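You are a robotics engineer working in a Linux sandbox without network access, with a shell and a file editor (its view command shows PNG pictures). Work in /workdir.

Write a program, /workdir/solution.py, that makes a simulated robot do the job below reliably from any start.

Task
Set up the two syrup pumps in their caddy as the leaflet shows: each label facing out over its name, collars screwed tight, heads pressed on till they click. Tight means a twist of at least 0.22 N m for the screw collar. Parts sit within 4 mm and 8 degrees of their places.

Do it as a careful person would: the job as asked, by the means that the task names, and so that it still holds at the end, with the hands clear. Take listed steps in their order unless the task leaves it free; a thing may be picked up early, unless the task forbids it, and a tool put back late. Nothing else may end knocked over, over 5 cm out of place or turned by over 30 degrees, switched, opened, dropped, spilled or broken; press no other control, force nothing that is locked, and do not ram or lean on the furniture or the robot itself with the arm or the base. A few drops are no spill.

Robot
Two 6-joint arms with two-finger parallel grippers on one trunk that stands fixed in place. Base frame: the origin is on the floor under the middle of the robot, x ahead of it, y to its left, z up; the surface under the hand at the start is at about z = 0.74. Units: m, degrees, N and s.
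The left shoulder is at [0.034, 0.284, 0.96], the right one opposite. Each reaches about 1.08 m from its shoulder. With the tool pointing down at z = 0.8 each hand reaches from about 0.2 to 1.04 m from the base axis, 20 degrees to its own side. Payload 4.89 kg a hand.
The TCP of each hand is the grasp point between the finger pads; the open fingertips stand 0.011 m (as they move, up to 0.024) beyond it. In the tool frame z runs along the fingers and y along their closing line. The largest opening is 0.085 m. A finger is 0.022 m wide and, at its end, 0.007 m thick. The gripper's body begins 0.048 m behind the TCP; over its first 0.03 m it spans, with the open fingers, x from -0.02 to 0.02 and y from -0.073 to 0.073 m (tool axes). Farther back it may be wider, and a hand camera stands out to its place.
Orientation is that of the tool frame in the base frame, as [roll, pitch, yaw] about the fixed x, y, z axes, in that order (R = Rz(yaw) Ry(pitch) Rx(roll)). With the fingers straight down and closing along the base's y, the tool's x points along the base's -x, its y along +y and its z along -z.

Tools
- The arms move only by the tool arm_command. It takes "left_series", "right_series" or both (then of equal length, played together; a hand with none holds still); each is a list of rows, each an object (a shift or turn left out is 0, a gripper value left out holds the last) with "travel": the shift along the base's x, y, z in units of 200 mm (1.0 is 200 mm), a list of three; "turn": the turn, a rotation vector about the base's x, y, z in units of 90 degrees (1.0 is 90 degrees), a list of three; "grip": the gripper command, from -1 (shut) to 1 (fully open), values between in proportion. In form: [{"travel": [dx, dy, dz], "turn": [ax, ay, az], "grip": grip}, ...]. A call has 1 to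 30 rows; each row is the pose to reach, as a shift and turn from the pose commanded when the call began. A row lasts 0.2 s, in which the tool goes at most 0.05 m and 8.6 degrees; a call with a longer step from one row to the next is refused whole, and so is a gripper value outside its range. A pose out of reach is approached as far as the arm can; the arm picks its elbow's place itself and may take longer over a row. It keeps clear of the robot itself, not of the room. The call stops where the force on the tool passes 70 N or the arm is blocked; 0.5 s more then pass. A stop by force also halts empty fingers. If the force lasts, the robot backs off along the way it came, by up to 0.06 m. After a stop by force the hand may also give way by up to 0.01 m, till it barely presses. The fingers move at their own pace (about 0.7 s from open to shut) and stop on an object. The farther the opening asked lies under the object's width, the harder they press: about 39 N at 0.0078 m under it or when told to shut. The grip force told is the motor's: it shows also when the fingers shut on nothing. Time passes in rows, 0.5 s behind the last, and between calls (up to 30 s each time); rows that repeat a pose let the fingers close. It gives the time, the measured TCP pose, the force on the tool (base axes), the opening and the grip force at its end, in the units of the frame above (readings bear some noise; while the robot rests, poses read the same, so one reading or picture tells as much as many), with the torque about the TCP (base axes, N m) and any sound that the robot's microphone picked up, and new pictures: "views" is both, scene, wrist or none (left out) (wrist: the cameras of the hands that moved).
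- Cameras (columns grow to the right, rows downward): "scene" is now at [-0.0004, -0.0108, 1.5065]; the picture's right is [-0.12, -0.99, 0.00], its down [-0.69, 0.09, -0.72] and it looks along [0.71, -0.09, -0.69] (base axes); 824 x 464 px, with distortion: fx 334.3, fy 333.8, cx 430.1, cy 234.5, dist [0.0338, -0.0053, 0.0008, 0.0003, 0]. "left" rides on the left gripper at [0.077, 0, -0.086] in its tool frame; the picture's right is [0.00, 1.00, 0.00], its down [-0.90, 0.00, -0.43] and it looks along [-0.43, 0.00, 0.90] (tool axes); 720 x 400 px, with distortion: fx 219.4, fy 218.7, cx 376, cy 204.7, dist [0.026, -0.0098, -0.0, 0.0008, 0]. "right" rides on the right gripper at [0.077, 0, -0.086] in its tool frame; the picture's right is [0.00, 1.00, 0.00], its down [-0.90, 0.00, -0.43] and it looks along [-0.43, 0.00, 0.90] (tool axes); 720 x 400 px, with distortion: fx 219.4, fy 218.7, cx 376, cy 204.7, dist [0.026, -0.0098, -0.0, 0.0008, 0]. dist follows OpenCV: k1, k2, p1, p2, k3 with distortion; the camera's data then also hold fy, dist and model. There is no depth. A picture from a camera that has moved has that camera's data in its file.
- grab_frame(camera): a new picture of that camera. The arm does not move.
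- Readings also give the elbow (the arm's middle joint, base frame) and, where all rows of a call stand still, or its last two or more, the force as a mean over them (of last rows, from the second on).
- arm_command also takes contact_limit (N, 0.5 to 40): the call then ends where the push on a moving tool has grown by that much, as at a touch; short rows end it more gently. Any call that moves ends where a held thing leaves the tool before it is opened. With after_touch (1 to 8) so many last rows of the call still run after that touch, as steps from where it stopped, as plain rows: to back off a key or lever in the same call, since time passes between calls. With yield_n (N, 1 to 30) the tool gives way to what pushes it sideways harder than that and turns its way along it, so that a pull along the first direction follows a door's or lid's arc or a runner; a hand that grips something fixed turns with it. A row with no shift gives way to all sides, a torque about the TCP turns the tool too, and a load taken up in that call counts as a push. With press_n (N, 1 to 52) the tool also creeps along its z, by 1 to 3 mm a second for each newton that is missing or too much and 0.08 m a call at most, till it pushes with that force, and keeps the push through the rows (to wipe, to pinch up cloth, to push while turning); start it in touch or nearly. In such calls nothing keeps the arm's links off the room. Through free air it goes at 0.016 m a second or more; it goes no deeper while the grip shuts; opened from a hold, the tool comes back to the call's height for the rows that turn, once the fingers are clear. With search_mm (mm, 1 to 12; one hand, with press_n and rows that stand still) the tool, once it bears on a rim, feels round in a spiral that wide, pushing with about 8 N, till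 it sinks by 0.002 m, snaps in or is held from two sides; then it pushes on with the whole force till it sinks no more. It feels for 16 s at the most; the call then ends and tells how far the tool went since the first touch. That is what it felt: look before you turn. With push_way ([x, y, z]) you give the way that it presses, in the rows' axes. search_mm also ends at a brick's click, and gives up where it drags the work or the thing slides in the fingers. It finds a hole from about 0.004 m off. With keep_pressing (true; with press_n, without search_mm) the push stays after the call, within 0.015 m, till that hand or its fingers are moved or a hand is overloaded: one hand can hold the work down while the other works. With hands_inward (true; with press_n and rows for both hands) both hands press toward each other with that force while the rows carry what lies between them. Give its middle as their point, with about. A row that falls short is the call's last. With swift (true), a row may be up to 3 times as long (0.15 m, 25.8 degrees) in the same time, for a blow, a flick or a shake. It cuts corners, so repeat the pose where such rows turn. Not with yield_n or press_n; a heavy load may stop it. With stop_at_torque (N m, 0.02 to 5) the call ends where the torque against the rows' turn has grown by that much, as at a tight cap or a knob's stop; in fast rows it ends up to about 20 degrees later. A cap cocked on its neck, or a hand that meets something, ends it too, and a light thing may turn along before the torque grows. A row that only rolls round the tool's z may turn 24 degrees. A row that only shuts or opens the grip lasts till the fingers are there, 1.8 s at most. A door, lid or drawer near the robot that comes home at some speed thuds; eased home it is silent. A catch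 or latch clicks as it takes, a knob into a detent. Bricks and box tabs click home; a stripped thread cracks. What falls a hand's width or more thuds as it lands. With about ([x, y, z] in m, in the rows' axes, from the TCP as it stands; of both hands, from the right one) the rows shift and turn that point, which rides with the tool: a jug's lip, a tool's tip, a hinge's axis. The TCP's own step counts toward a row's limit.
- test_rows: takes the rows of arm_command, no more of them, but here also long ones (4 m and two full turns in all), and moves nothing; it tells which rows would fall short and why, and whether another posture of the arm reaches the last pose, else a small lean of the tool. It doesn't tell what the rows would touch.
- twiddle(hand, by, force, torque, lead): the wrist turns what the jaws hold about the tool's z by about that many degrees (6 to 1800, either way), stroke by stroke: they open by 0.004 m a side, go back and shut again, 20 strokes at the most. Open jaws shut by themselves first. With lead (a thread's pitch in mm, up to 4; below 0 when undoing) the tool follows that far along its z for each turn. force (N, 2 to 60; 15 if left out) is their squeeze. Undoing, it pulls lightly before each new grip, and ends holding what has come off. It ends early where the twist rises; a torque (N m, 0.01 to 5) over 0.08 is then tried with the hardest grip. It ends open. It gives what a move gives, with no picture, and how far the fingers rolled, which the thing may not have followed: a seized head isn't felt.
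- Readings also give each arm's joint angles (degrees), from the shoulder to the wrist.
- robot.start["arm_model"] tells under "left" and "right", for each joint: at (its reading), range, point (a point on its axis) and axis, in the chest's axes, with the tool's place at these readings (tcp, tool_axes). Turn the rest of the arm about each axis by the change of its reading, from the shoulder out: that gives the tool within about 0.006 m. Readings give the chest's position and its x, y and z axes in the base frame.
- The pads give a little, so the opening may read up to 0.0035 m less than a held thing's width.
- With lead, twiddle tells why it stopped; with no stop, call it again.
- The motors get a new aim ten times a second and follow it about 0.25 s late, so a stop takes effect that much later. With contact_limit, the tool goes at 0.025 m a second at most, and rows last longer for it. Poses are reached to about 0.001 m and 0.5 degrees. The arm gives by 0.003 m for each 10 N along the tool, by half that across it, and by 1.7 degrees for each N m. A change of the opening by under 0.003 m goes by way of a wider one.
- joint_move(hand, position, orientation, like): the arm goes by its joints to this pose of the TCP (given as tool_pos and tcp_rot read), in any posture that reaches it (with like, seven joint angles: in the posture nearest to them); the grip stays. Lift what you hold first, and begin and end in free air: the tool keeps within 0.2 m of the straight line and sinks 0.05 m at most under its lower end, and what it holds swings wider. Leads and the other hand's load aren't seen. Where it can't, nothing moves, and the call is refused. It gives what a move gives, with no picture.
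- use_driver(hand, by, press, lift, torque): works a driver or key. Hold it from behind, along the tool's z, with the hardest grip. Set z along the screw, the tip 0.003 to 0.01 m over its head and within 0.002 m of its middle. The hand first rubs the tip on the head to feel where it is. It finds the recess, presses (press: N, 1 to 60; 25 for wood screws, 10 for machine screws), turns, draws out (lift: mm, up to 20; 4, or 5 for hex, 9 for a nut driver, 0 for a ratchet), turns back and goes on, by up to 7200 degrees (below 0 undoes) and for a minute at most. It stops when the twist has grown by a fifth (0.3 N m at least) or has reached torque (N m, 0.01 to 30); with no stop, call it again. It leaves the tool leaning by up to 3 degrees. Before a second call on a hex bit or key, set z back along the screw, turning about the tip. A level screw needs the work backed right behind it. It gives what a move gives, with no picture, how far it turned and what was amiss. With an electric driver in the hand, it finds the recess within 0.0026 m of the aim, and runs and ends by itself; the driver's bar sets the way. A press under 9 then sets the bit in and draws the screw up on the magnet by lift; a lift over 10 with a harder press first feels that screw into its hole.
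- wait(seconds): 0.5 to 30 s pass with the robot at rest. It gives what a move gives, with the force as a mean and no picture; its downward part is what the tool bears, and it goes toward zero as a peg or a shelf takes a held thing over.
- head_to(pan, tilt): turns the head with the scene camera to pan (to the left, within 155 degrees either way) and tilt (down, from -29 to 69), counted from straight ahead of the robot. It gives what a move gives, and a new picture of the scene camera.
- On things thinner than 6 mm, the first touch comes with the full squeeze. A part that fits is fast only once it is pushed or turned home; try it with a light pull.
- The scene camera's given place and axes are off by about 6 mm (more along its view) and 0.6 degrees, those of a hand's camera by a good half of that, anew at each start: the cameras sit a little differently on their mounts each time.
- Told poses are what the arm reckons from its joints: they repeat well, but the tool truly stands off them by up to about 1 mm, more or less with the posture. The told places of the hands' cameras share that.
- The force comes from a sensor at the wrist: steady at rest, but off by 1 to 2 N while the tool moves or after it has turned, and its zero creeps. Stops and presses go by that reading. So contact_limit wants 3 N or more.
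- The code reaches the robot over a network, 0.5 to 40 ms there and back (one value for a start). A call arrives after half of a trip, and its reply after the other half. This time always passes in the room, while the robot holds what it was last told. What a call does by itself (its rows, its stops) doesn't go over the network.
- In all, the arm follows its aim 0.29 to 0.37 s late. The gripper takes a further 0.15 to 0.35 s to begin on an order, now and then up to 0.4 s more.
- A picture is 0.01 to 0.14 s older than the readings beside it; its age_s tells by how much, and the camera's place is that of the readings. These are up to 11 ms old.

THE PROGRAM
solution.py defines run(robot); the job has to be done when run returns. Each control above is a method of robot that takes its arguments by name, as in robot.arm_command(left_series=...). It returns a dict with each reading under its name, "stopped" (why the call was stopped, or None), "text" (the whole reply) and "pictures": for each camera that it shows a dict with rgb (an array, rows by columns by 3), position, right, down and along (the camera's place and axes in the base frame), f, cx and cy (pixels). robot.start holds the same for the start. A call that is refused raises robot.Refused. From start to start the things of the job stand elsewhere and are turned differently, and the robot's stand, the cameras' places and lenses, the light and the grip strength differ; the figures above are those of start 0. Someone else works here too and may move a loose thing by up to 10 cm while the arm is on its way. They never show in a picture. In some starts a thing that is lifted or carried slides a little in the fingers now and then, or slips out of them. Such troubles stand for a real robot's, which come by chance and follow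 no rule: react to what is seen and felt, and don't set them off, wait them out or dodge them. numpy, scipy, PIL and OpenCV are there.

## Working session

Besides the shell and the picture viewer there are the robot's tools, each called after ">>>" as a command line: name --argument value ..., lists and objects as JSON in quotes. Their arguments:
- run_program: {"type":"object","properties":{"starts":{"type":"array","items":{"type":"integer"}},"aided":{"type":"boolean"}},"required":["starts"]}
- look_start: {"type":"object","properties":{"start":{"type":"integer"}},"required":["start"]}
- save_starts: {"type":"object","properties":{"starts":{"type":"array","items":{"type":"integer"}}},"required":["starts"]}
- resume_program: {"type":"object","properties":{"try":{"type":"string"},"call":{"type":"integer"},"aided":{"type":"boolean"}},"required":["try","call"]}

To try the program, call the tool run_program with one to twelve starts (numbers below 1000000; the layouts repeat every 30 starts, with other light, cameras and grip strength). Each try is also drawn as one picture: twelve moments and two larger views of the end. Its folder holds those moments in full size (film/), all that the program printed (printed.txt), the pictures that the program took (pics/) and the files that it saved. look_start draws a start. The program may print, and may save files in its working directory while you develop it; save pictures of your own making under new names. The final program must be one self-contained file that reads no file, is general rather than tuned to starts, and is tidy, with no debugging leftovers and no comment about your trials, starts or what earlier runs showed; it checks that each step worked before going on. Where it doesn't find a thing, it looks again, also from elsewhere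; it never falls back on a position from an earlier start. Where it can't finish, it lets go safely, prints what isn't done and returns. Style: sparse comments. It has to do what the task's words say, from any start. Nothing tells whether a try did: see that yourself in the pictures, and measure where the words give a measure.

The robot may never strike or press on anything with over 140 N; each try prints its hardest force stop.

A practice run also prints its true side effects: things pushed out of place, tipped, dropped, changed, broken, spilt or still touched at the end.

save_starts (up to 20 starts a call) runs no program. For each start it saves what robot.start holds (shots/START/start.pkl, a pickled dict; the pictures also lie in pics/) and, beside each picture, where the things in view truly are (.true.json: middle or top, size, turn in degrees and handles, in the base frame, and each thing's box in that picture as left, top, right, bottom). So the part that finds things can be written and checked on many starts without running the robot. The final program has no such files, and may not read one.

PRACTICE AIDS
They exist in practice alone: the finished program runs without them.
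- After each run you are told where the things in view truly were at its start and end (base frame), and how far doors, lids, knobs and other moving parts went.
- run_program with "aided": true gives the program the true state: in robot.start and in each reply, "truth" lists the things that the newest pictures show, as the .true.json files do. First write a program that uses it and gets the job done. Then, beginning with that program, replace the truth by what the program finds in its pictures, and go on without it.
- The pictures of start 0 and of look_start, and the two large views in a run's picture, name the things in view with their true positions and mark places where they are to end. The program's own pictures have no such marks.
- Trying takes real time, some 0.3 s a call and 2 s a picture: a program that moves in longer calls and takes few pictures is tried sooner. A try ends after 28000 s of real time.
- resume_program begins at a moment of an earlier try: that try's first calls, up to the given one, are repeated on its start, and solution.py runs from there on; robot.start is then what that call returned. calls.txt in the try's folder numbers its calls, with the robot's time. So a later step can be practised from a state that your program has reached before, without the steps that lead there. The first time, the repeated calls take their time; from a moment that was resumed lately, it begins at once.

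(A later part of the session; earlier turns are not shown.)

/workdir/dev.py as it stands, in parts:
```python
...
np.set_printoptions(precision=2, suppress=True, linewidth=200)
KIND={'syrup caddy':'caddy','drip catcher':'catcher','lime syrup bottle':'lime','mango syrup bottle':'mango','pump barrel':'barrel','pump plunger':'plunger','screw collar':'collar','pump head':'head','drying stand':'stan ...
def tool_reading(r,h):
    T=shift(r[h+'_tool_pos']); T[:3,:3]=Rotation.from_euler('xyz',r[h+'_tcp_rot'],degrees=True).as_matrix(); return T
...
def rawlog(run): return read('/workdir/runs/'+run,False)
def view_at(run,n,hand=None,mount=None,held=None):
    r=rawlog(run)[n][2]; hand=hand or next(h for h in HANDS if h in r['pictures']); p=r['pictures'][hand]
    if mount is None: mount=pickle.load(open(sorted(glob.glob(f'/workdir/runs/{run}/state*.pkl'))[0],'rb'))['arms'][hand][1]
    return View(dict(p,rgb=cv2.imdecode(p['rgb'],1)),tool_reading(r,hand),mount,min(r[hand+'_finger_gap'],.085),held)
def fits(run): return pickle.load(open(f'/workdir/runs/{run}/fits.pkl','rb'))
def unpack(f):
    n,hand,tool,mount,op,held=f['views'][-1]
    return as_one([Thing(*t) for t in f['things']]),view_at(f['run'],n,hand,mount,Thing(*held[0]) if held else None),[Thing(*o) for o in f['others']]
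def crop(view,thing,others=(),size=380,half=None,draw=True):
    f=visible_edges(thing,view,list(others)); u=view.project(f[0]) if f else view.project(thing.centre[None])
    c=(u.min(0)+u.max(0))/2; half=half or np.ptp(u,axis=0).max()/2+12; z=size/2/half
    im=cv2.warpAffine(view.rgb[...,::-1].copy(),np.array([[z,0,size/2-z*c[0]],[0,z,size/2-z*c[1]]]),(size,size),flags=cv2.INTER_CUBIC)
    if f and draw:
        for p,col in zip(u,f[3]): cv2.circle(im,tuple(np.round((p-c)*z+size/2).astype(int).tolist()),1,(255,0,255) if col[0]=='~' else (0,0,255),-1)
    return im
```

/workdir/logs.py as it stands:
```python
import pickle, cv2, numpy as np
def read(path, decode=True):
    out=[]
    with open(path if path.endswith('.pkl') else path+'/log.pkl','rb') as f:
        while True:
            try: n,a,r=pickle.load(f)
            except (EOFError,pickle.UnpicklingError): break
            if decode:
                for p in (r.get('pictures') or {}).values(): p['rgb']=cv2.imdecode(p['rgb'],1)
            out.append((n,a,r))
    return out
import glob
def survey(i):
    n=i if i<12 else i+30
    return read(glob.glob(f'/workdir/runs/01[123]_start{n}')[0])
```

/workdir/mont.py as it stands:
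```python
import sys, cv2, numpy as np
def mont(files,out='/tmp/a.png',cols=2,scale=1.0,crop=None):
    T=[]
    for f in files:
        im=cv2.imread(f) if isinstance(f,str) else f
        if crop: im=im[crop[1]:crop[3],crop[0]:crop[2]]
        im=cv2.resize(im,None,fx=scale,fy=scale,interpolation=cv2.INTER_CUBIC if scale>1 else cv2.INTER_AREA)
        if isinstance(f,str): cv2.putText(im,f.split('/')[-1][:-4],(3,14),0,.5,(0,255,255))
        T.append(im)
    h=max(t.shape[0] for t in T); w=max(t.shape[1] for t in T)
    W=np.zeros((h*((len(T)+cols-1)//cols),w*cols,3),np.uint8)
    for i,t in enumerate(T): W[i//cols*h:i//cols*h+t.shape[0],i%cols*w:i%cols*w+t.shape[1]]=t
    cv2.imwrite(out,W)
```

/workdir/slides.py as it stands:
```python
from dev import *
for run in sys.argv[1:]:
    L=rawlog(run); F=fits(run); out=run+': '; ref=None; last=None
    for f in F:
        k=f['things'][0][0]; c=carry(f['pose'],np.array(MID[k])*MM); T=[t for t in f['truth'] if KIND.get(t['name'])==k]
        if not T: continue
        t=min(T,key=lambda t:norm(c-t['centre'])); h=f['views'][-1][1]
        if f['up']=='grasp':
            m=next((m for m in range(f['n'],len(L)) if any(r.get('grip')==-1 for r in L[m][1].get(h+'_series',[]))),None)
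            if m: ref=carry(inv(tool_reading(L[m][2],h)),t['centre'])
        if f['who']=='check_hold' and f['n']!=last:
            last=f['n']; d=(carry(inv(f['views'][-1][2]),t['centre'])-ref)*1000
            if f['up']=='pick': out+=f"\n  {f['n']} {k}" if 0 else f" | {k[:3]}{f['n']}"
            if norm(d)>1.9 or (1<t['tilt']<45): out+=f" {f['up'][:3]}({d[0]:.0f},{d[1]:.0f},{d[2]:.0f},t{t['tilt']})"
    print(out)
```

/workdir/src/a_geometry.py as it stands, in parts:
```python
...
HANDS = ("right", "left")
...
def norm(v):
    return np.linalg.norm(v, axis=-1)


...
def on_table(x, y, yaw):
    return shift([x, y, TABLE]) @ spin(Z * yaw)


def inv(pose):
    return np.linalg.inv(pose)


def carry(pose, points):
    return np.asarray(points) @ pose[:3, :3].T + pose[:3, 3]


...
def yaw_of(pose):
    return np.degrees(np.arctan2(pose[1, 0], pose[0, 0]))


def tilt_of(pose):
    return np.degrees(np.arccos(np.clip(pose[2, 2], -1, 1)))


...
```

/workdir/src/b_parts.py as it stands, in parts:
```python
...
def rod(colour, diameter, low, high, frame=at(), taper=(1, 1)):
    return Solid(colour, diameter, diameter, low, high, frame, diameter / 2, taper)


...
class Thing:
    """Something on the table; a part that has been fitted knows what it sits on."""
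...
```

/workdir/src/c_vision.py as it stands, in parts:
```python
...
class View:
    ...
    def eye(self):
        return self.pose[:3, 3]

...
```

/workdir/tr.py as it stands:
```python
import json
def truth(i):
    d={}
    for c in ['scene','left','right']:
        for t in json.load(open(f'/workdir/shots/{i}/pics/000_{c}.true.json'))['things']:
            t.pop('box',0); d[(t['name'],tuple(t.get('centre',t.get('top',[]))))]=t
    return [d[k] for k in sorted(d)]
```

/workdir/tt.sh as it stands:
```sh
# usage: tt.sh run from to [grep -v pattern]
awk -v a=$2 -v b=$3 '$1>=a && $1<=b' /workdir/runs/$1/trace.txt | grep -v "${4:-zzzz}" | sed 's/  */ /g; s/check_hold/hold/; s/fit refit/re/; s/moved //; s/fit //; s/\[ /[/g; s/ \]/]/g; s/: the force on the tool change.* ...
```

View /workdir/runs/014_start7/film.png

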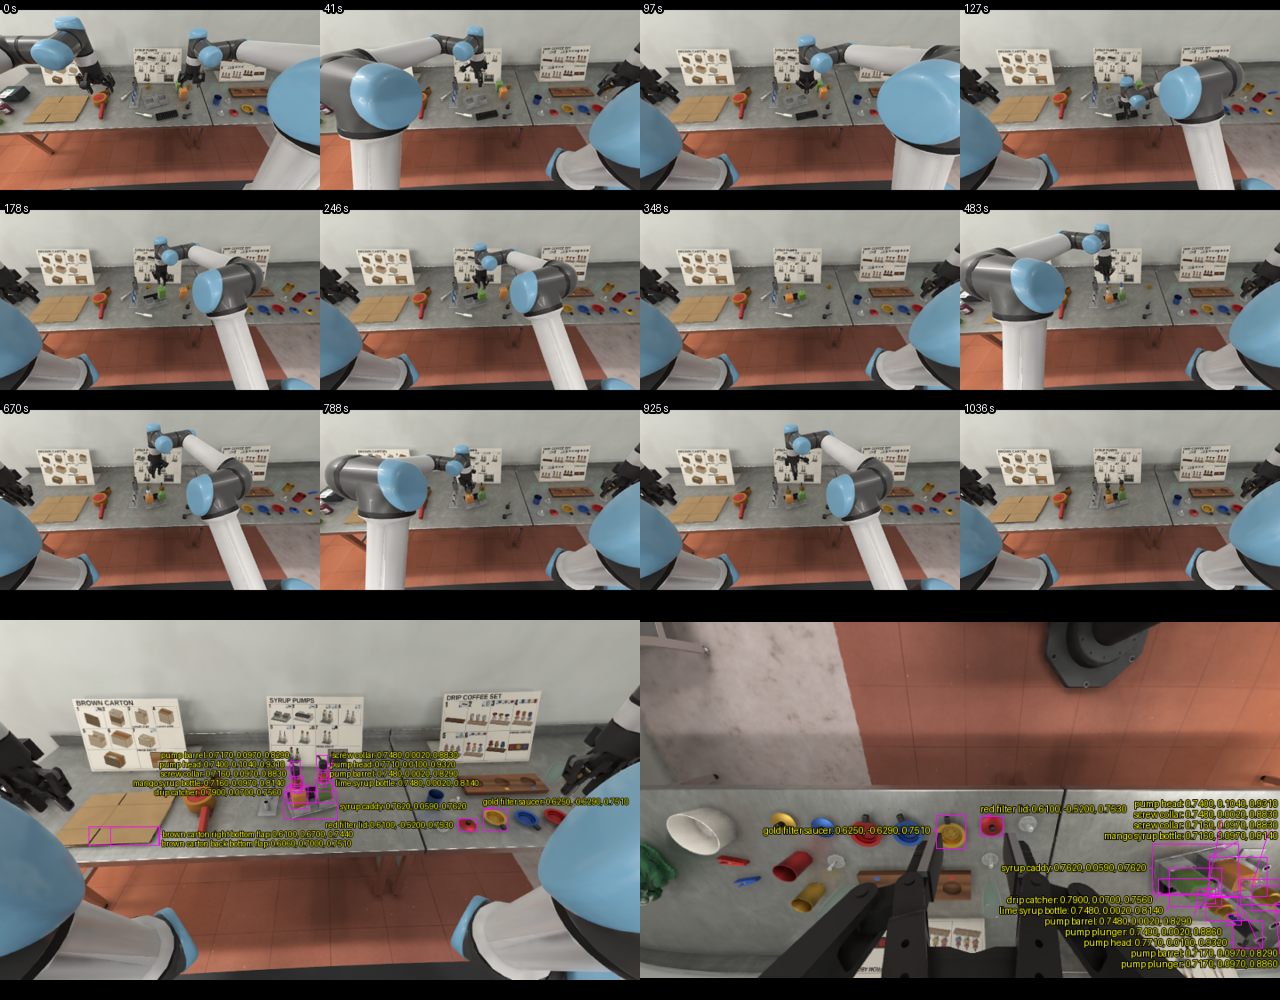

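```bash
cd /workdir && export OMP_NUM_THREADS=1 OPENBLAS_NUM_THREADS=1; python slides.py 014_start25 014_start24 014_start7 014_start11 014_start13 014_start22; bash tt.sh 014_start7 0 600 '^[0-9]* *\. ' | head -150
```

```text
014_start25:  | cat53 ins(2,-0,-1,t0) | lim69 | man85 | bar101 ins(1,-2,-2,t1) | bar121 ins(-5,-1,6,t8) ins(-5,0,6,t8) ins(-6,-1,6,t1) ins(-5,-1,6,t2) ins(-5,-1,7,t2) ins(-4,-1,7,t1) ins(-3,-1,7,t2) ins(-3,-0,7,t2)
014_start24:  | cat53 | lim69 | lim90 | man106 | bar123 | bar181 ins(-3,-1,4,t4) | plu207 ins(-0,-1,0,t3) ins(0,-1,0,t6) ins(1,-1,-1,t10) ins(0,-1,-0,t12) ins(1,-1,-1,t12) ins(1,-1,-0,t12) ins(2,-1,0,t13) ins(4,-1,-0,t19) ins(5,-1,-1,t19) ins(5,-1,-2,t20)
014_start7:  | cat57 | lim74 pic(-0,-1,6,t0) ins(-0,-1,6,t2) ins(0,-1,7,t2) put(0,-1,7,t1) | lim156 | man173 | bar192 | bar210 ins(-1,0,0,t2) | plu229 ins(-1,1,-0,t3) | plu248 pic(-1,0,2,t0) ins(-0,0,2,t4) | col290 | col350 | hea454 | hea477 ins(1,1,1,t3)
014_start11:  | cat40 | lim56 | man73 | bar90 ins(0,-1,0,t5) | bar119 | bar144 ins(-0,0,0,t7) | plu175 ins(0,-0,0,t3) | plu216 ins(-1,0,0,t4) | col236 | col291 | hea347 | hea432
014_start13:  | cat66 | lim83 | man101 | bar118 ins(-1,1,1,t2) ins(-0,1,2,t2) ins(-1,1,2,t2) ins(-1,1,3,t2) ins(-1,1,3,t2) ins(-0,1,4,t2)
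014_start22:  | cat40 | lim57 | man73 | bar91 | bar110 | plu131 ins(0,0,0,t3) | plu171 ins(-1,0,0,t2) | col202 | col259 | hea317 ins(1,-1,-24,t2) ins(1,-0,-23,t14) ins(2,0,-23,t17) ins(2,0,-23,t16)
30 search leaflet [(0.87, [1082.0, 34.0, 872.0], 0)]
30 search stand [(0.85, [811.0, 222.0, 803.0], 0), (0.64, [935.0, 222.0, 803.0], 0)]
30 search caddy [(0.83, [761.0, 60.0, 762.0], 0), (0.58, [704.0, 40.0, 762.0], 0)]
30 search lime [(1.35, [872.0, -143.0, 806.0], 0)]
30 search mango [(1.42, [787.0, -164.0, 806.0], 0)]
30 search catcher [(0.97, [601.0, -29.0, 748.0], 0)]
30 search plunger [(0.82, [779.0, 222.0, 792.0], 0), (0.8, [718.0, 221.0, 792.0], 0)]
30 search collar [(0.97, [912.0, -238.0, 756.0], 0), (0.89, [926.0, 125.0, 756.0], 0)]
30 search head [(0.97, [692.0, -201.0, 752.0], 0), (0.95, [589.0, -175.0, 752.0], 0), (0.59, [655.0, -175.0, 752.0], 0)]
30 search barrel [(0.9, [610.0, 138.0, 749.0], 84), (0.69, [823.0, 296.0, 750.0], 85)]
30 ADVANCE catcher caddy t=58.4
30 GRASP catcher@[601. -29. 748.] right 1.5 tilt 0 t=58.4
33 re catcher q 0.63 seen 66 [-0.9 3.5 0.] [0. 0. 0.3] err [0.1 3. 0.5] yaw -180 tilt 0.0/0
35 re catcher q 0.66 seen 96 [0.1 -2.9 0.] [0. 0. -0.2] err [0.2 0.1 0.5] yaw -180 tilt 0.0/0
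39 TROUBLE the catcher slipped out of the fingers
39 ADVANCE catcher caddy t=93.8
48 search catcher [(0.94, [600.0, -30.0, 748.0], 0)]
48 GRASP catcher@[600. -30. 748.] right 1.5 tilt 0 t=116.0
50 re catcher q 0.71 seen 66 [0.4 0.4 0.] [0. 0. 0.5] err [0.7 -0.3 0.5] yaw 180 tilt 0.0/0
52 re catcher q 0.64 seen 97 [-0.8 0.6 0.] [0. 0. -0.1] err [-0. 0.2 0.5] yaw 180 tilt 0.0/0
57 hold catcher q 0.71 seen 71 [-0. 0.2 0.] [0. -0. 0.1] err [-0.3 0.3 -0.2] yaw 180 tilt 0.1/0
57 hold catcher q 0.71 seen 71 [-0. 0.2 0.] [-0.1 -0. 0.1] err [-0.3 0.3 -0.2] yaw 180 tilt 0.1/0
57 INSERT catcher caddy t=131.1
59 hold catcher q 0.61 seen 74 [0.4 -1.1 0.] [0. -0. 0.] err [-0.2 -0.7 0.4] yaw 180 tilt 0.3/0
59 hold catcher q 0.61 seen 83 [0.3 -0.8 -4.5] [-4.1 -1.4 0.] err [-0.3 -0.4 -4.1] yaw 180 tilt 4.5/0
59 re caddy q 0.66 seen 287 [-0.5 0.1 0.] [0. 0. 0.1] err [-1.5 0.6 0.5] yaw -0 tilt 0.0/0
64 re catcher q 0.51 seen 98 [0.9 -1.5 0.] [0. 0. -0.2] err [0.7 -1.8 0.5] yaw 180 tilt 0.0/0
64 ADVANCE lime caddy t=144.9
64 GRASP lime@[872. -143. 806.] right 0.1 tilt 0 t=144.9
67 re lime q 0.51 seen 36 [1.9 0. 0.] [0. 0. -0.3] err [1.1 0.9 0.] yaw -1 tilt 0.0/0
69 re lime q 0.40 seen 41 [-1.4 0. 0.] [0. 0. 0.2] err [-0.4 0.9 0.] yaw -0 tilt 0.0/0
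74 hold lime q 0.29 seen 36 [0.1 2.2 0.] [0. 0. -1.7] err [1. 2.8 5.8] yaw 2 tilt 0.0/0
74 hold lime q 0.40 seen 35 [0.3 2.1 -2.8] [1.3 -0.9 -2.7] err [1.1 2.8 3.] yaw 1 tilt 1.6/0
74 INSERT lime caddy t=163.7
77 hold lime q 0.48 seen 35 [-0. 0.1 0.] [0. -0. 0.] err [2.7 -0.1 3.3] yaw 1 tilt 0.1/2
77 hold lime q 0.49 seen 35 [-0.2 0.2 -0.6] [0. 0. 0.1] err [2.5 -0. 2.7] yaw 1 tilt 0.1/2
77 re caddy q 0.67 seen 382 [-0.4 -0.2 0.] [0. 0. -0.2] err [-1.9 0.5 0.5] yaw -0 tilt 0.0/0
109 hold lime q 0.46 seen 36 [0.3 -0.2 0.] [0. 0. -0.9] err [2.7 -0.3 3.7] yaw 1 tilt 0.2/2
109 hold lime q 0.49 seen 36 [0.1 -0.1 -1.1] [-0.1 -0.2 -1.] err [2.5 -0.2 2.6] yaw 1 tilt 0.2/2
109 re caddy q 0.68 seen 386 [-0.1 -0.2 0.] [0. 0. -0.1] err [-1.9 0.2 0.5] yaw -0 tilt 0.0/0
140 PUT_DOWN t=262.1
142 hold lime q 0.35 seen 36 [-0.1 -0.4 0.] [0. 0. -0.1] err [2.2 -1.5 4.] yaw 2 tilt 0.1/1
142 hold lime q 0.49 seen 34 [-1.9 1.4 -4.8] [1. 1.1 -0.8] err [0.4 0.3 -0.9] yaw 1 tilt 1.6/1
147 re lime q 0.40 seen 41 [0.2 -0.9 0.] [0. 0. -1.2] err [0.2 0.1 0.] yaw 1 tilt 0.0/0
147 ADVANCE lime caddy t=273.6
147 GRASP lime@[620. -31. 806.] right 0.0 tilt 0 t=273.6
149 re lime q 0.65 seen 36 [-0.2 -0.2 0.] [0. 0. -0.1] err [0. -0.1 0.] yaw 1 tilt 0.0/0
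151 re lime q 0.64 seen 41 [-0.4 -0.3 0.] [0. 0. -0.2] err [-0.4 -0.5 0.] yaw 1 tilt 0.0/0
156 hold lime q 0.38 seen 32 [0.2 -0. 0.] [0. 0. 0.] err [0.5 -0.5 0.1] yaw 0 tilt 0.1/0
156 hold lime q 0.38 seen 32 [0.2 0.2 -0.] [0.4 -0. 0.1] err [0.5 -0.3 0.1] yaw 0 tilt 0.4/0
156 INSERT lime caddy t=287.1
158 hold lime q 0.45 seen 32 [-0. 0.1 0.] [0. 0. 0.] err [-0.1 -0.3 -0.5] yaw -0 tilt 0.2/0
158 hold lime q 0.47 seen 33 [-0. 0.3 0.2] [0.6 0.2 -0.1] err [-0.1 -0.2 -0.3] yaw -0 tilt 0.7/0
158 re caddy q 0.61 seen 211 [-0.4 0.1 0.] [0. 0. 0.5] err [-2.3 0.3 0.5] yaw 0 tilt 0.0/0
163 re lime q 0.48 seen 43 [0.3 0.2 0.] [0. 0. 0.] err [0.1 0.5 0.] yaw 0 tilt 0.0/0
163 ADVANCE mango caddy t=300.8
163 GRASP mango@[787. -164. 806.] right 0.1 tilt 0 t=300.8
166 re mango q 0.57 seen 35 [0.1 -0.9 0.] [0. 0. -0.1] err [-0.2 0.8 0.] yaw 0 tilt 0.0/0
168 re mango q 0.56 seen 42 [-0.2 0.2 0.] [0. 0. -0.4] err [-0.4 1. 0.] yaw -0 tilt 0.0/0
173 hold mango q 0.45 seen 34 [0.1 0.3 0.] [0. -0. 0.6] err [-0.4 0.4 0.3] yaw 1 tilt 0.1/0
173 hold mango q 0.48 seen 35 [1.3 1.3 2.] [1. -1. 1.8] err [0.8 1.4 2.3] yaw 2 tilt 1.5/0
173 INSERT mango caddy t=320.0
177 hold mango q 0.49 seen 34 [0.1 0. 0.] [0. -0. 0.] err [0.8 0.1 -0.4] yaw 1 tilt 0.1/0
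177 hold mango q 0.51 seen 35 [0.8 -0.8 1.5] [-0.8 -0.9 0.2] err [1.5 -0.7 1.1] yaw 1 tilt 1.0/0
177 re caddy q 0.60 seen 393 [0.7 0.8 0.] [0. 0. -0.3] err [-1.6 1.1 0.5] yaw -0 tilt 0.0/0
182 re mango q 0.61 seen 43 [-0.7 -0.6 0.] [0. 0. -0.8] err [0.2 0.1 0.] yaw 0 tilt 0.0/0
182 ADVANCE barrel lime t=343.0
182 GRASP barrel@[610. 138. 749.] left 0.4 tilt 45 t=343.0
185 re barrel q 0.48 seen 46 [0. 0.4 0.4] [1.3 -0.5 0.4] err [0.5 1. -0.3] yaw -2 tilt 85.7/84
187 re barrel q 0.33 seen 70 [-0.9 -0.4 0.9] [-1. 0.4 0.4] err [-0.5 0.6 0.5] yaw -2 tilt 84.6/84
192 hold barrel q 0.19 seen 70 [0.7 -0.3 0.] [0. 0. -0.9] err [0. -0.8 0.2] yaw -4 tilt 84.6/84
192 hold barrel q 0.18 seen 69 [-0.1 -0.8 1.1] [-1.2 0.3 0.] err [-0.9 -1.3 1.3] yaw -3 tilt 83.4/84
192 INSERT barrel lime t=362.9
194 hold barrel q 0.29 seen 70 [-0.2 0.3 0.] [-0. 0. 0.1] err [-0.8 -0. 0.1] yaw -29 tilt 0.2/0
194 hold barrel q 0.30 seen 69 [0.4 1.4 1.] [-1. 0.5 0.6] err [-0.2 1. 1.1] yaw -29 tilt 1.2/0
194 re lime q 0.41 seen 29 [-0.6 0.3 0.] [0. 0. 0.] err [-0.1 1.6 0.] yaw -0 tilt 0.0/0
201 re barrel q 0.25 seen 40 [0.3 -0.8 0.] [0. 0. 0.2] err [-0.8 -0.2 0.] yaw 106 tilt 0.0/0
201 ADVANCE barrel mango t=388.5
201 GRASP barrel@[823. 296. 750.] left 4.3 tilt 75 t=388.5
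203 re barrel q 0.58 seen 39 [-0.1 0.1 2.] [-0.4 -0.8 -0.] err [0.2 -0.2 2.] yaw -3 tilt 85.8/84
205 re barrel q 0.44 seen 44 [0.2 -0.3 -1.] [-0.2 -0.4 -0.6] err [0.4 -0.5 1.] yaw -4 tilt 86.2/84
210 hold barrel q 0.39 seen 28 [-0.4 0.1 0.] [0. 0. -0.1] err [-0.2 -0.2 0.9] yaw -4 tilt 86.2/84
210 hold barrel q 0.40 seen 28 [-0.6 0.3 -0.4] [1. 1.8 0.6] err [-0.3 0.1 0.4] yaw -3 tilt 84.1/84
210 INSERT barrel mango t=403.3
213 hold barrel q 0.39 seen 31 [-0. -0.1 0.] [0. 0. 0.] err [0.3 0.9 0.7] yaw -33 tilt 0.1/2
213 hold barrel q 0.49 seen 33 [-0.4 -0.7 -0.8] [-1.7 0.8 0.1] err [-0. 0.3 -0.] yaw -33 tilt 1.9/2
213 re mango q 0.34 seen 11 [-0.6 -0.5 0.] [0. 0. 0.] err [-0.4 -0.4 0.] yaw 0 tilt 0.0/0
220 re barrel q 0.23 seen 26 [0.2 -0. 0.] [0. 0. 0.1] err [-0.1 -0.4 0.] yaw 88 tilt 0.0/0
220 ADVANCE plunger lime t=430.9
220 GRASP plunger@[779. 222. 792.] left 0.3 tilt 0 t=430.9
222 re plunger q 0.52 seen 12 [-0.6 0. 0.] [0. 0. 0.] err [-0.2 0.1 0.] yaw 90 tilt 0.0/0
224 re plunger q 0.52 seen 16 [-0.1 0. 0.] [0. 0. -0.] err [-0.3 0.2 0.] yaw 90 tilt 0.0/0
229 hold plunger q 0.16 seen 15 [0.1 0.3 0.] [0. 0. -0.] err [-0.8 1. 0.4] yaw 90 tilt 0.1/0
229 hold plunger q 0.20 seen 13 [3. -0.8 -0.9] [-0.8 -3. -0.] err [2.1 -0.1 -0.5] yaw 90 tilt 3.0/0
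229 INSERT plunger lime t=446.5
231 hold plunger q 0.24 seen 13 [0. 0.3 0.] [-0. 0. -0.] err [1.9 -0.3 -1.2] yaw 91 tilt 0.2/3
231 hold plunger q 0.22 seen 13 [0.4 0.2 -0.4] [-0. -0. 0.] err [2.3 -0.3 -1.7] yaw 91 tilt 0.2/3
231 re barrel q 0.32 seen 13 [0.3 1. 0.] [0. 0. 0.] err [-0.6 0.8 -0.] yaw 106 tilt 0.0/0
239 re plunger q 0.61 seen 15 [-0.9 -0.5 0.] [0. 0. -0.] err [0.6 -0.7 0.] yaw -164 tilt 0.0/2
239 ADVANCE plunger mango t=464.2
239 GRASP plunger@[718. 221. 792.] left 0.3 tilt 0 t=464.2
241 re plunger q 0.55 seen 12 [-0.5 1.1 0.] [0. 0. -0.] err [0.2 0.4 0.] yaw 90 tilt 0.0/0
243 re plunger q 0.52 seen 16 [-0.4 0.3 0.] [0. 0. -0.] err [-0.2 0.8 0.] yaw 90 tilt 0.0/0
248 hold plunger q 0.10 seen 14 [1.4 -0.6 0.] [-0. -0. -0.] err [0.2 -0.2 1.8] yaw 92 tilt 0.0/0
248 hold plunger q 0.23 seen 13 [2.3 -1.4 -1.5] [-2. -3.4 -0.1] err [1.2 -0.9 0.3] yaw 92 tilt 3.9/0
248 INSERT plunger mango t=478.8
250 hold plunger q 0.30 seen 13 [-0.1 -0. 0.] [-0. -0. 0.] err [1.7 -0.5 0.6] yaw 92 tilt 0.2/4
250 hold plunger q 0.28 seen 13 [-0.5 0.2 0.5] [0.1 0.1 0.] err [1.3 -0.4 1.1] yaw 92 tilt 0.2/4
250 re barrel q 0.29 seen 13 [-0.1 0.5 0.] [0. 0. 0.] err [-0.2 0.1 -0.] yaw 88 tilt 0.0/0
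280 re plunger q 0.54 seen 14 [0.3 0. 0.] [0. 0. 0.] err [0. 0.1 0.] yaw -164 tilt 0.0/1
280 ADVANCE collar lime t=524.8
280 GRASP collar@[912. -238. 756.] right 0.2 tilt 0 t=524.8
283 re collar q 0.61 seen 27 [0.4 -0.2 0.] [0. 0. 0.1] err [0.1 0.4 0.5] yaw 85 tilt 0.0/0
285 re collar q 0.55 seen 42 [0.1 0.1 0.] [0. 0. 1.1] err [0.2 0.5 0.5] yaw 86 tilt 0.0/0
290 hold collar q 0.60 seen 31 [0.1 0. 0.] [-0. -0. -0.] err [0.3 0.6 0.4] yaw 86 tilt 0.1/0
290 hold collar q 0.63 seen 31 [-0.1 -0.2 0.6] [0.6 -0.6 -0.] err [0. 0.3 1.] yaw 86 tilt 0.9/0
290 INSERT collar lime t=544.0
292 hold collar q 0.55 seen 31 [-0.1 0. 0.] [0. 0. 0.] err [0.2 0.5 0.3] yaw 86 tilt 0.0/0
292 hold collar q 0.58 seen 31 [-0.3 -0.3 0.6] [0.3 -0.2 0.] err [-0. 0.2 0.9] yaw 86 tilt 0.4/0
292 re barrel q 0.30 seen 21 [-0.5 0.3 0.] [0. 0. 0.] err [0.9 1.1 -0.] yaw 107 tilt 0.0/0
296 SCREW collar@[747. 4. 892.] t=559.0
331 re collar q 0.18 seen 35 [1.2 0.9 0.] [0. 0. -0.5] err [0.3 2.5 9.5] yaw -151 tilt 0.0/0
331 TROUBLE the collar does not show where it should be
331 ADVANCE collar mango t=653.5
340 search caddy [(0.57, [761.0, 60.0, 762.0], 0), (0.47, [610.0, -396.0, 762.0], 0)]
340 GRASP collar@[926. 125. 756.] left 1.0 tilt 0 t=672.8
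343 re collar q 0.48 seen 30 [-0.2 0.1 0.] [0. 0. 0.3] err [0. 0.7 0.5] yaw 60 tilt 0.0/0
345 re collar q 0.44 seen 43 [-0.4 -0.1 0.] [0. 0. 0.3] err [-0.4 0.6 0.5] yaw 60 tilt 0.0/0
350 hold collar q 0.61 seen 34 [0.1 0.2 0.] [0. 0. 0.] err [-0.4 0.7 0.5] yaw 60 tilt 0.0/0
350 hold collar q 0.63 seen 33 [0.4 -0.4 0.9] [0.4 0.3 0.] err [-0.1 0.1 1.4] yaw 60 tilt 0.5/0
350 INSERT collar mango t=696.7
352 hold collar q 0.57 seen 34 [-0. -0. 0.] [-0. -0. -0.] err [-0.4 0.4 0.4] yaw 59 tilt 0.1/0
352 hold collar q 0.61 seen 34 [0.2 -0.4 0.6] [0.4 0.3 -0.] err [-0.2 0.1 1.] yaw 59 tilt 0.4/0
352 re barrel q 0.22 seen 19 [-0.2 0.4 0.] [0. 0. 0.] err [-0.3 -0.1 -0.] yaw 89 tilt 0.0/0
356 SCREW collar@[715. 97. 892.] t=711.2
398 re collar q 0.09 seen 35 [0.5 1.6 0.] [0. 0. -0.1] err [-0.6 1.5 9.5] yaw 179 tilt 0.0/0
398 TROUBLE the collar does not show where it should be
398 ADVANCE head lime t=813.4
407 search caddy []
436 search caddy [(0.5, [761.0, 59.0, 762.0], 0)]
436 TROUBLE the caddy is nowhere to be seen
436 ADVANCE head lime t=902.1
445 search caddy [(0.57, [760.0, 59.0, 762.0], 0)]
445 GRASP head@[692. -201. 752.] right 0.0 tilt 0 t=926.4
447 re head q 0.81 seen 35 [-0.4 -0.8 0.] [0. 0. -0.] err [0.2 -0.9 0.] yaw -0 tilt 0.0/0
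449 re head q 0.81 seen 49 [0.2 0.3 0.] [0. 0. -0.1] err [0.3 -0.6 0.] yaw -1 tilt 0.0/0
454 hold head q 0.91 seen 21 [0. -0.6 0.] [-0. -0. -0.3] err [-0.3 0.1 -0.] yaw -1 tilt 0.1/0
454 hold head q 0.92 seen 20 [-0.1 -0.2 0.6] [-0.3 -0.2 -0.3] err [-0.4 0.4 0.6] yaw -1 tilt 0.4/0
454 INSERT head lime t=947.3
456 hold head q 0.91 seen 20 [0.1 0.1 0.] [0. -0. -0.1] err [1.2 -0.3 0.1] yaw -0 tilt 0.1/0
```

```bash
cd /workdir && export OMP_NUM_THREADS=1 OPENBLAS_NUM_THREADS=1; cat mont.py; cat > v1.py <<'E'
from dev import *
ims=[]
for run,n in [('014_start7',194),('014_start7',213),('014_start25',124),('014_start7',231),('014_start7',292),('014_start7',456)]:
    v=view_at(run,n); im=v.rgb[...,::-1].copy(); cv2.putText(im,f'{run} {n}',(5,15),0,.5,(0,0,255)); ims.append(im)
cv2.imwrite('/tmp/a.png',np.vstack([np.hstack(ims[i:i+2]) for i in (0,2,4)]))
E
rm -f /tmp/a.png; python v1.py
```

```text
import sys, cv2, numpy as np
def mont(files,out='/tmp/a.png',cols=2,scale=1.0,crop=None):
    T=[]
    for f in files:
        im=cv2.imread(f) if isinstance(f,str) else f
        if crop: im=im[crop[1]:crop[3],crop[0]:crop[2]]
        im=cv2.resize(im,None,fx=scale,fy=scale,interpolation=cv2.INTER_CUBIC if scale>1 else cv2.INTER_AREA)
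        if isinstance(f,str): cv2.putText(im,f.split('/')[-1][:-4],(3,14),0,.5,(0,255,255))
        T.append(im)
    h=max(t.shape[0] for t in T); w=max(t.shape[1] for t in T)
    W=np.zeros((h*((len(T)+cols-1)//cols),w*cols,3),np.uint8)
    for i,t in enumerate(T): W[i//cols*h:i//cols*h+t.shape[0],i%cols*w:i%cols*w+t.shape[1]]=t
    cv2.imwrite(out,W)
```

View /tmp/a.png

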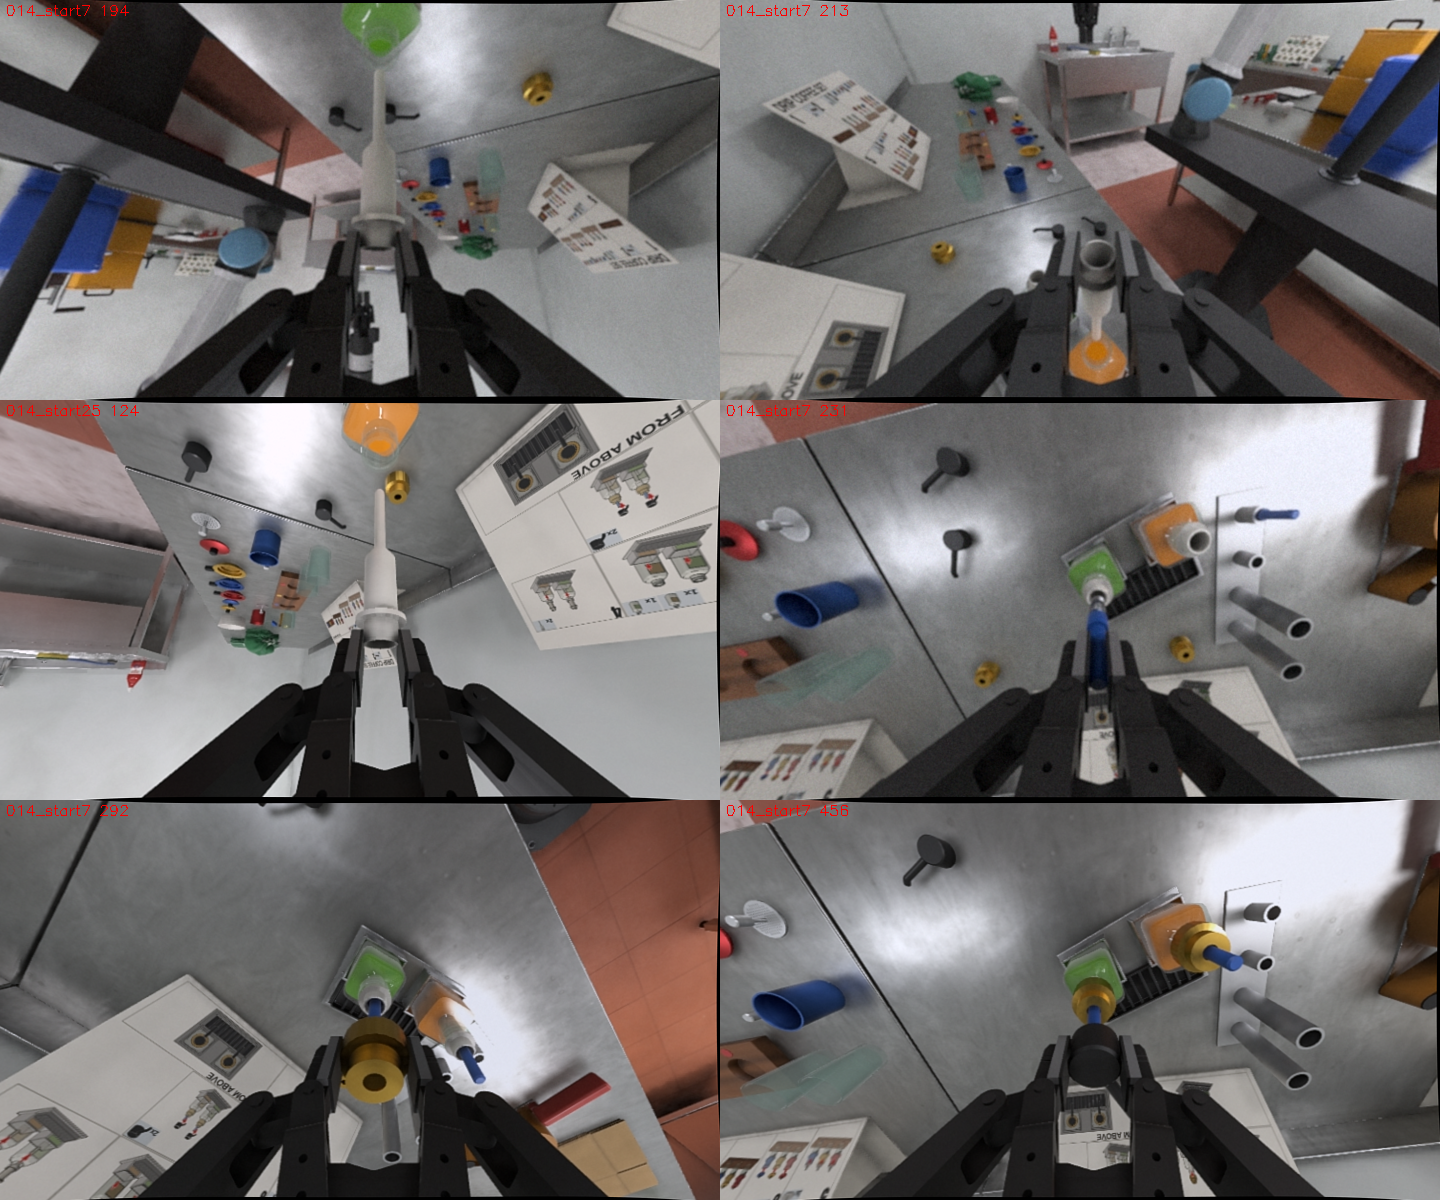

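```bash
cd /workdir && export OMP_NUM_THREADS=1 OPENBLAS_NUM_THREADS=1; cat > v2.py <<'E'
from dev import *
np.set_printoptions(precision=1)
RUNS=['014_start%d'%i for i in (25,24,7,11,13,22)]
for run in RUNS:
    F=fits(run); out=[]
    T=[t for l in rawlog(run) for t in (l[2].get('truth') or [])]
    for f in F:
        if f['things'][0][0]=='caddy':
            t=[t for t in f['truth'] if t['name']=='syrup caddy'][0]
            C=on_table(*t['centre'][:2],t['yaw']); e=inv(C)@f['pose']; eye=carry(inv(C),f['views'][-1][2][:3,3]+f['views'][-1][2][:3,0]*.077)
            out.append(f"{e[:2,3]*1000}{yaw_of(e):.1f} eye{(eye[:2]*1000).round()}"); Cf=f['pose']
    print(run,*out)
    seen={}
    for t in T:
        k=KIND.get(t['name'])
        if k in('lime','mango','catcher'):
            p=carry(inv(C),t['centre'])*1000
            if abs(p[0])<60 and abs(p[1])<40 and abs(t['centre'][2]-dict(lime=.814,mango=.814,catcher=.756)[k])<.0012: seen.setdefault(k,[]).append(p[:2])
    print('    ',{k:(np.array(v)[0],np.array(v).min(0),np.array(v).max(0)) for k,v in seen.items()}.__repr__().replace('array',''))
print([t for t in T if t['name']=='syrup caddy'][0])
E
python v2.py
```

```text
014_start25 [-1.   0.6]0.4 eye[ 76. -30.] [-0.1  0. ]0.7 eye[-128.   31.] [-0.3  0.9]0.0 eye[125.  11.]
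     {'catcher': (([  0.5, -29. ]), ([  0.5, -29. ]), ([  0.5, -29. ])), 'lime': (([-49.6,  31.1]), ([-49.6,  31.1]), ([-49.6,  31.1])), 'mango': (([49.5, 31.9]), ([49.4, 31.9]), ([52.4, 32.9]))}
014_start24 [-0.1  0.8]-0.4 eye[-78. -30.] [-0.2  0.8]-0.4 eye[-127.   32.] [-0.2  0.9]-0.8 eye[-26.  31.]
     {'catcher': (([ -0.4, -30.8]), ([ -0.4, -30.8]), ([ -0.4, -30.8])), 'lime': (([-49.8,  31. ]), ([-50.6,  30.2]), ([-48.4,  35.2])), 'mango': (([50.6, 30.6]), ([49. , 28.6]), ([50.6, 30.6]))}
014_start7 [1.1 1.2]-0.0 eye[-76. -30.] [1.1 1.6]-0.2 eye[-102.  -25.] [0.9 1.8]-0.3 eye[-102.  -24.] [1.1 2.1]0.2 eye[-126.   33.] [1.5 1.1]-0.2 eye[-16.  -5.]
     {'catcher': (([  1.3, -30.1]), ([  1.3, -30.1]), ([  1.3, -30.1])), 'lime': (([-50. ,  29.9]), ([-51.6,  29.3]), ([-47.8,  32.7])), 'mango': (([50.9, 31.1]), ([50. , 31.1]), ([51.2, 32.1]))}
014_start11 [-0.6  1.5]-0.0 eye[ 77. -30.] [0.2 1.1]0.7 eye[-90. -34.] [0.5 1.7]0.5 eye[ 11. -36.]
     {'catcher': (([ -0.4, -30.1]), ([ -0.4, -30.1]), ([ -0.4, -30.1])), 'lime': (([-49.9,  30.8]), ([-51. ,  28.8]), ([-48.8,  32.8])), 'mango': (([50.4, 32.5]), ([49.4, 28.5]), ([50.7, 32.5]))}
014_start13 [0.2 0.7]-0.0 eye[-0. 98.] [-0.3  0.4]0.0 eye[ 0. 98.] [-0.6  0.2]-0.1 eye[ 1. 98.] [0.  0.8]-0.0 eye[-78. -30.] [0.1 0.8]0.3 eye[-117.   -6.] [ 0.3 -0.4]0.5 eye[ 50. 110.]
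     {'catcher': (([  0.7, -30.4]), ([  0.7, -30.4]), ([  0.7, -30.4])), 'lime': (([-50.4,  31.1]), ([-51.3,  31.1]), ([-50.4,  31.4])), 'mango': (([50.3, 30.3]), ([50.3, 30.3]), ([50.3, 30.3]))}
014_start22 [-0.3  1.5]-0.3 eye[ 77. -31.] [-0.1  0.6]0.1 eye[-127.   33.] [-0.6  0.4]-0.5 eye[-29.  30.]
     {'catcher': (([  0.5, -29.7]), ([  0.5, -31.1]), ([  0.5, -29.7])), 'lime': (([-50. ,  30.2]), ([-50.8,  30.2]), ([-47.3,  33.1])), 'mango': (([50.4, 30.6]), ([49. , 29.1]), ([51.1, 30.6]))}
{'name': 'syrup caddy', 'centre': [0.819, -0.074, 0.762], 'size': [0.184, 0.138, 0.045], 'yaw': -46.0, 'tilt': 0, 'foot_top_z': [0.74, 0.785]}
```

```bash
cd /workdir && export OMP_NUM_THREADS=1 OPENBLAS_NUM_THREADS=1; cat > v3.py <<'E'
from dev import *
RUNS=['014_start%d'%i for i in (25,24,7,11,13,22)]
ims=[]
for run in RUNS:
    last=None
    for f in fits(run):
        if f['who']=='check_hold' and f['up']=='pick' and f['n']!=last and f['things'][0][0]==sys.argv[1]:
            last=f['n']; t,v,o=unpack(f); v.held=[]
            ims.append(crop(v,t,o,size=360)); cv2.putText(ims[-1],f"{run[9:]} {f['n']} {f['q']:.2f}",(3,14),0,.5,(0,255,255))
mont(ims[:8],cols=4)
E
rm -f /tmp/a.png; python v3.py plunger; cp /tmp/a.png /tmp/b.png; python v3.py barrel; python -c "
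import cv2,numpy as np; cv2.imwrite('/tmp/a.png',np.vstack([cv2.imread('/tmp/b.png'),cv2.imread('/tmp/a.png')]))"
```

```text
(no output)
```

View /tmp/a.png

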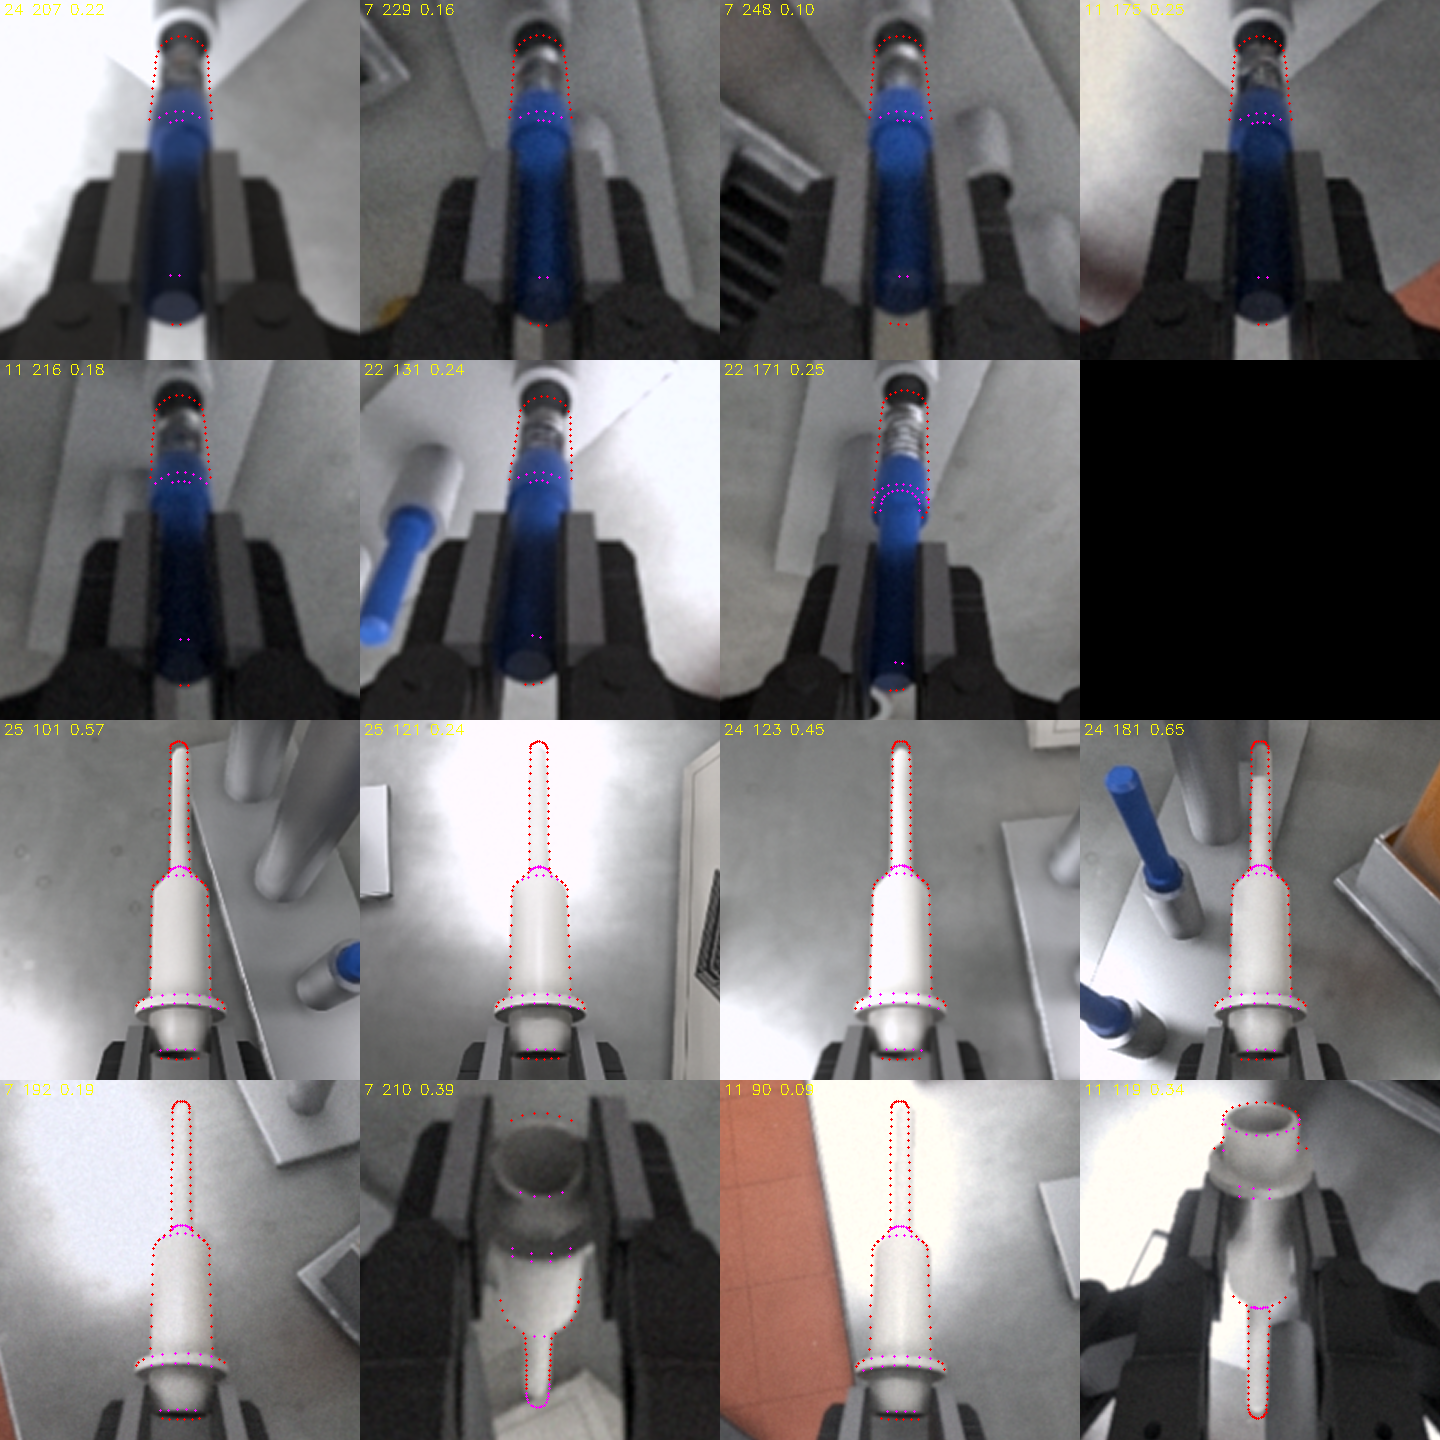

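```bash
cd /workdir && export OMP_NUM_THREADS=1 OPENBLAS_NUM_THREADS=1; cat > v4.py <<'E'
from dev import *
np.set_printoptions(precision=1)
for run,ns in (('014_start25',(96,101,103,104,105,116,121,124)),('014_start24',(176,181,183,184,185)),('014_start11',(85,90,92,93,119,121,122,144,146,147))):
  L=rawlog(run)
  for n in ns:
    r=L[n][2]
    if not r['pictures']: continue
    h=next(h for h in HANDS if h in r['pictures']); T=tool_reading(r,h)
    t=min([t for t in r['truth'] if t['name']=='pump barrel'],key=lambda t:norm(T[:3,3]-t['centre']))
    print(run,n,'hand tilt %.1f'%(180-tilt_of(T)),'gap',r[h+'_finger_gap'],'rel',carry(inv(T),t['centre'])*1000,t['tilt'],t['foot_top_z'])
f=[f for f in fits('014_start22') if f['n']==171][0]; t,v,o=unpack(f); v.held=[]
ims=[]
for run,n in (('014_start22',171),('014_start22',131),('014_start11',175),('014_start7',229)):
    f=[f for f in fits(run) if f['n']==n][0]; t,v,o=unpack(f); v.held=[]; v.__dict__['free']=v.framed
    t=Thing('plunger',t.pose,[rod("steel", 12, 0, 30),rod("blue", 14.4, 30, 46), rod("blue", 10, 46, 91)])
    ims.append(crop(v,t,o,size=700)[:,170:530])
mont(ims,cols=4)
E
rm -f /tmp/a.png; python v4.py
```

```text
014_start25 96 hand tilt 39.8 gap 0.0331 rel [ 19.6   1.1 101.1] 84 [0.729, 0.772]
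014_start25 101 hand tilt 40.1 gap 0.0209 rel [47.8  1.6 68.1] 84 [0.773, 0.817]
014_start25 104 hand tilt 44.9 gap 0.0209 rel [48.5 -0.2 66.5] 1 [0.899, 1.033]
014_start25 116 hand tilt 42.4 gap 0.0328 rel [17.2  1.4 98.2] 84 [0.727, 0.774]
014_start25 121 hand tilt 40.2 gap 0.0205 rel [48.2  0.6 65.1] 84 [0.77, 0.819]
014_start25 124 hand tilt 44.9 gap 0.0205 rel [42.7  0.  72.1] 8 [0.898, 1.036]
014_start24 176 hand tilt 43.7 gap 0.0331 rel [15.9  0.3 98.6] 88 [0.728, 0.777]
014_start24 181 hand tilt 42.8 gap 0.0204 rel [47.6  0.2 67.4] 88 [0.773, 0.822]
014_start24 184 hand tilt 44.8 gap 0.0204 rel [44.7 -0.4 70.7] 4 [0.898, 1.035]
014_start11 85 hand tilt 42.2 gap 0.0329 rel [17.8  2.4 98.2] 84 [0.726, 0.775]
014_start11 90 hand tilt 39.2 gap 0.0203 rel [48.8  1.7 66.5] 85 [0.77, 0.819]
014_start11 92 hand tilt 50.1 gap 0.0203 rel [48.8  1.1 67.2] 5 [0.9, 1.037]
014_start11 119 hand tilt 2.4 gap 0.0207 rel [-36.6  -0.3  19. ] 87 [0.78, 0.816]
014_start11 121 hand tilt 5.4 gap 0.0207 rel [-37.5  -0.3  18.7] 84 [0.767, 0.81]
014_start11 144 hand tilt 44.2 gap 0.0207 rel [45.7 -0.7 65.1] 84 [0.767, 0.822]
014_start11 147 hand tilt 46.9 gap 0.0207 rel [46.  -0.8 65.6] 7 [0.902, 1.04]
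```

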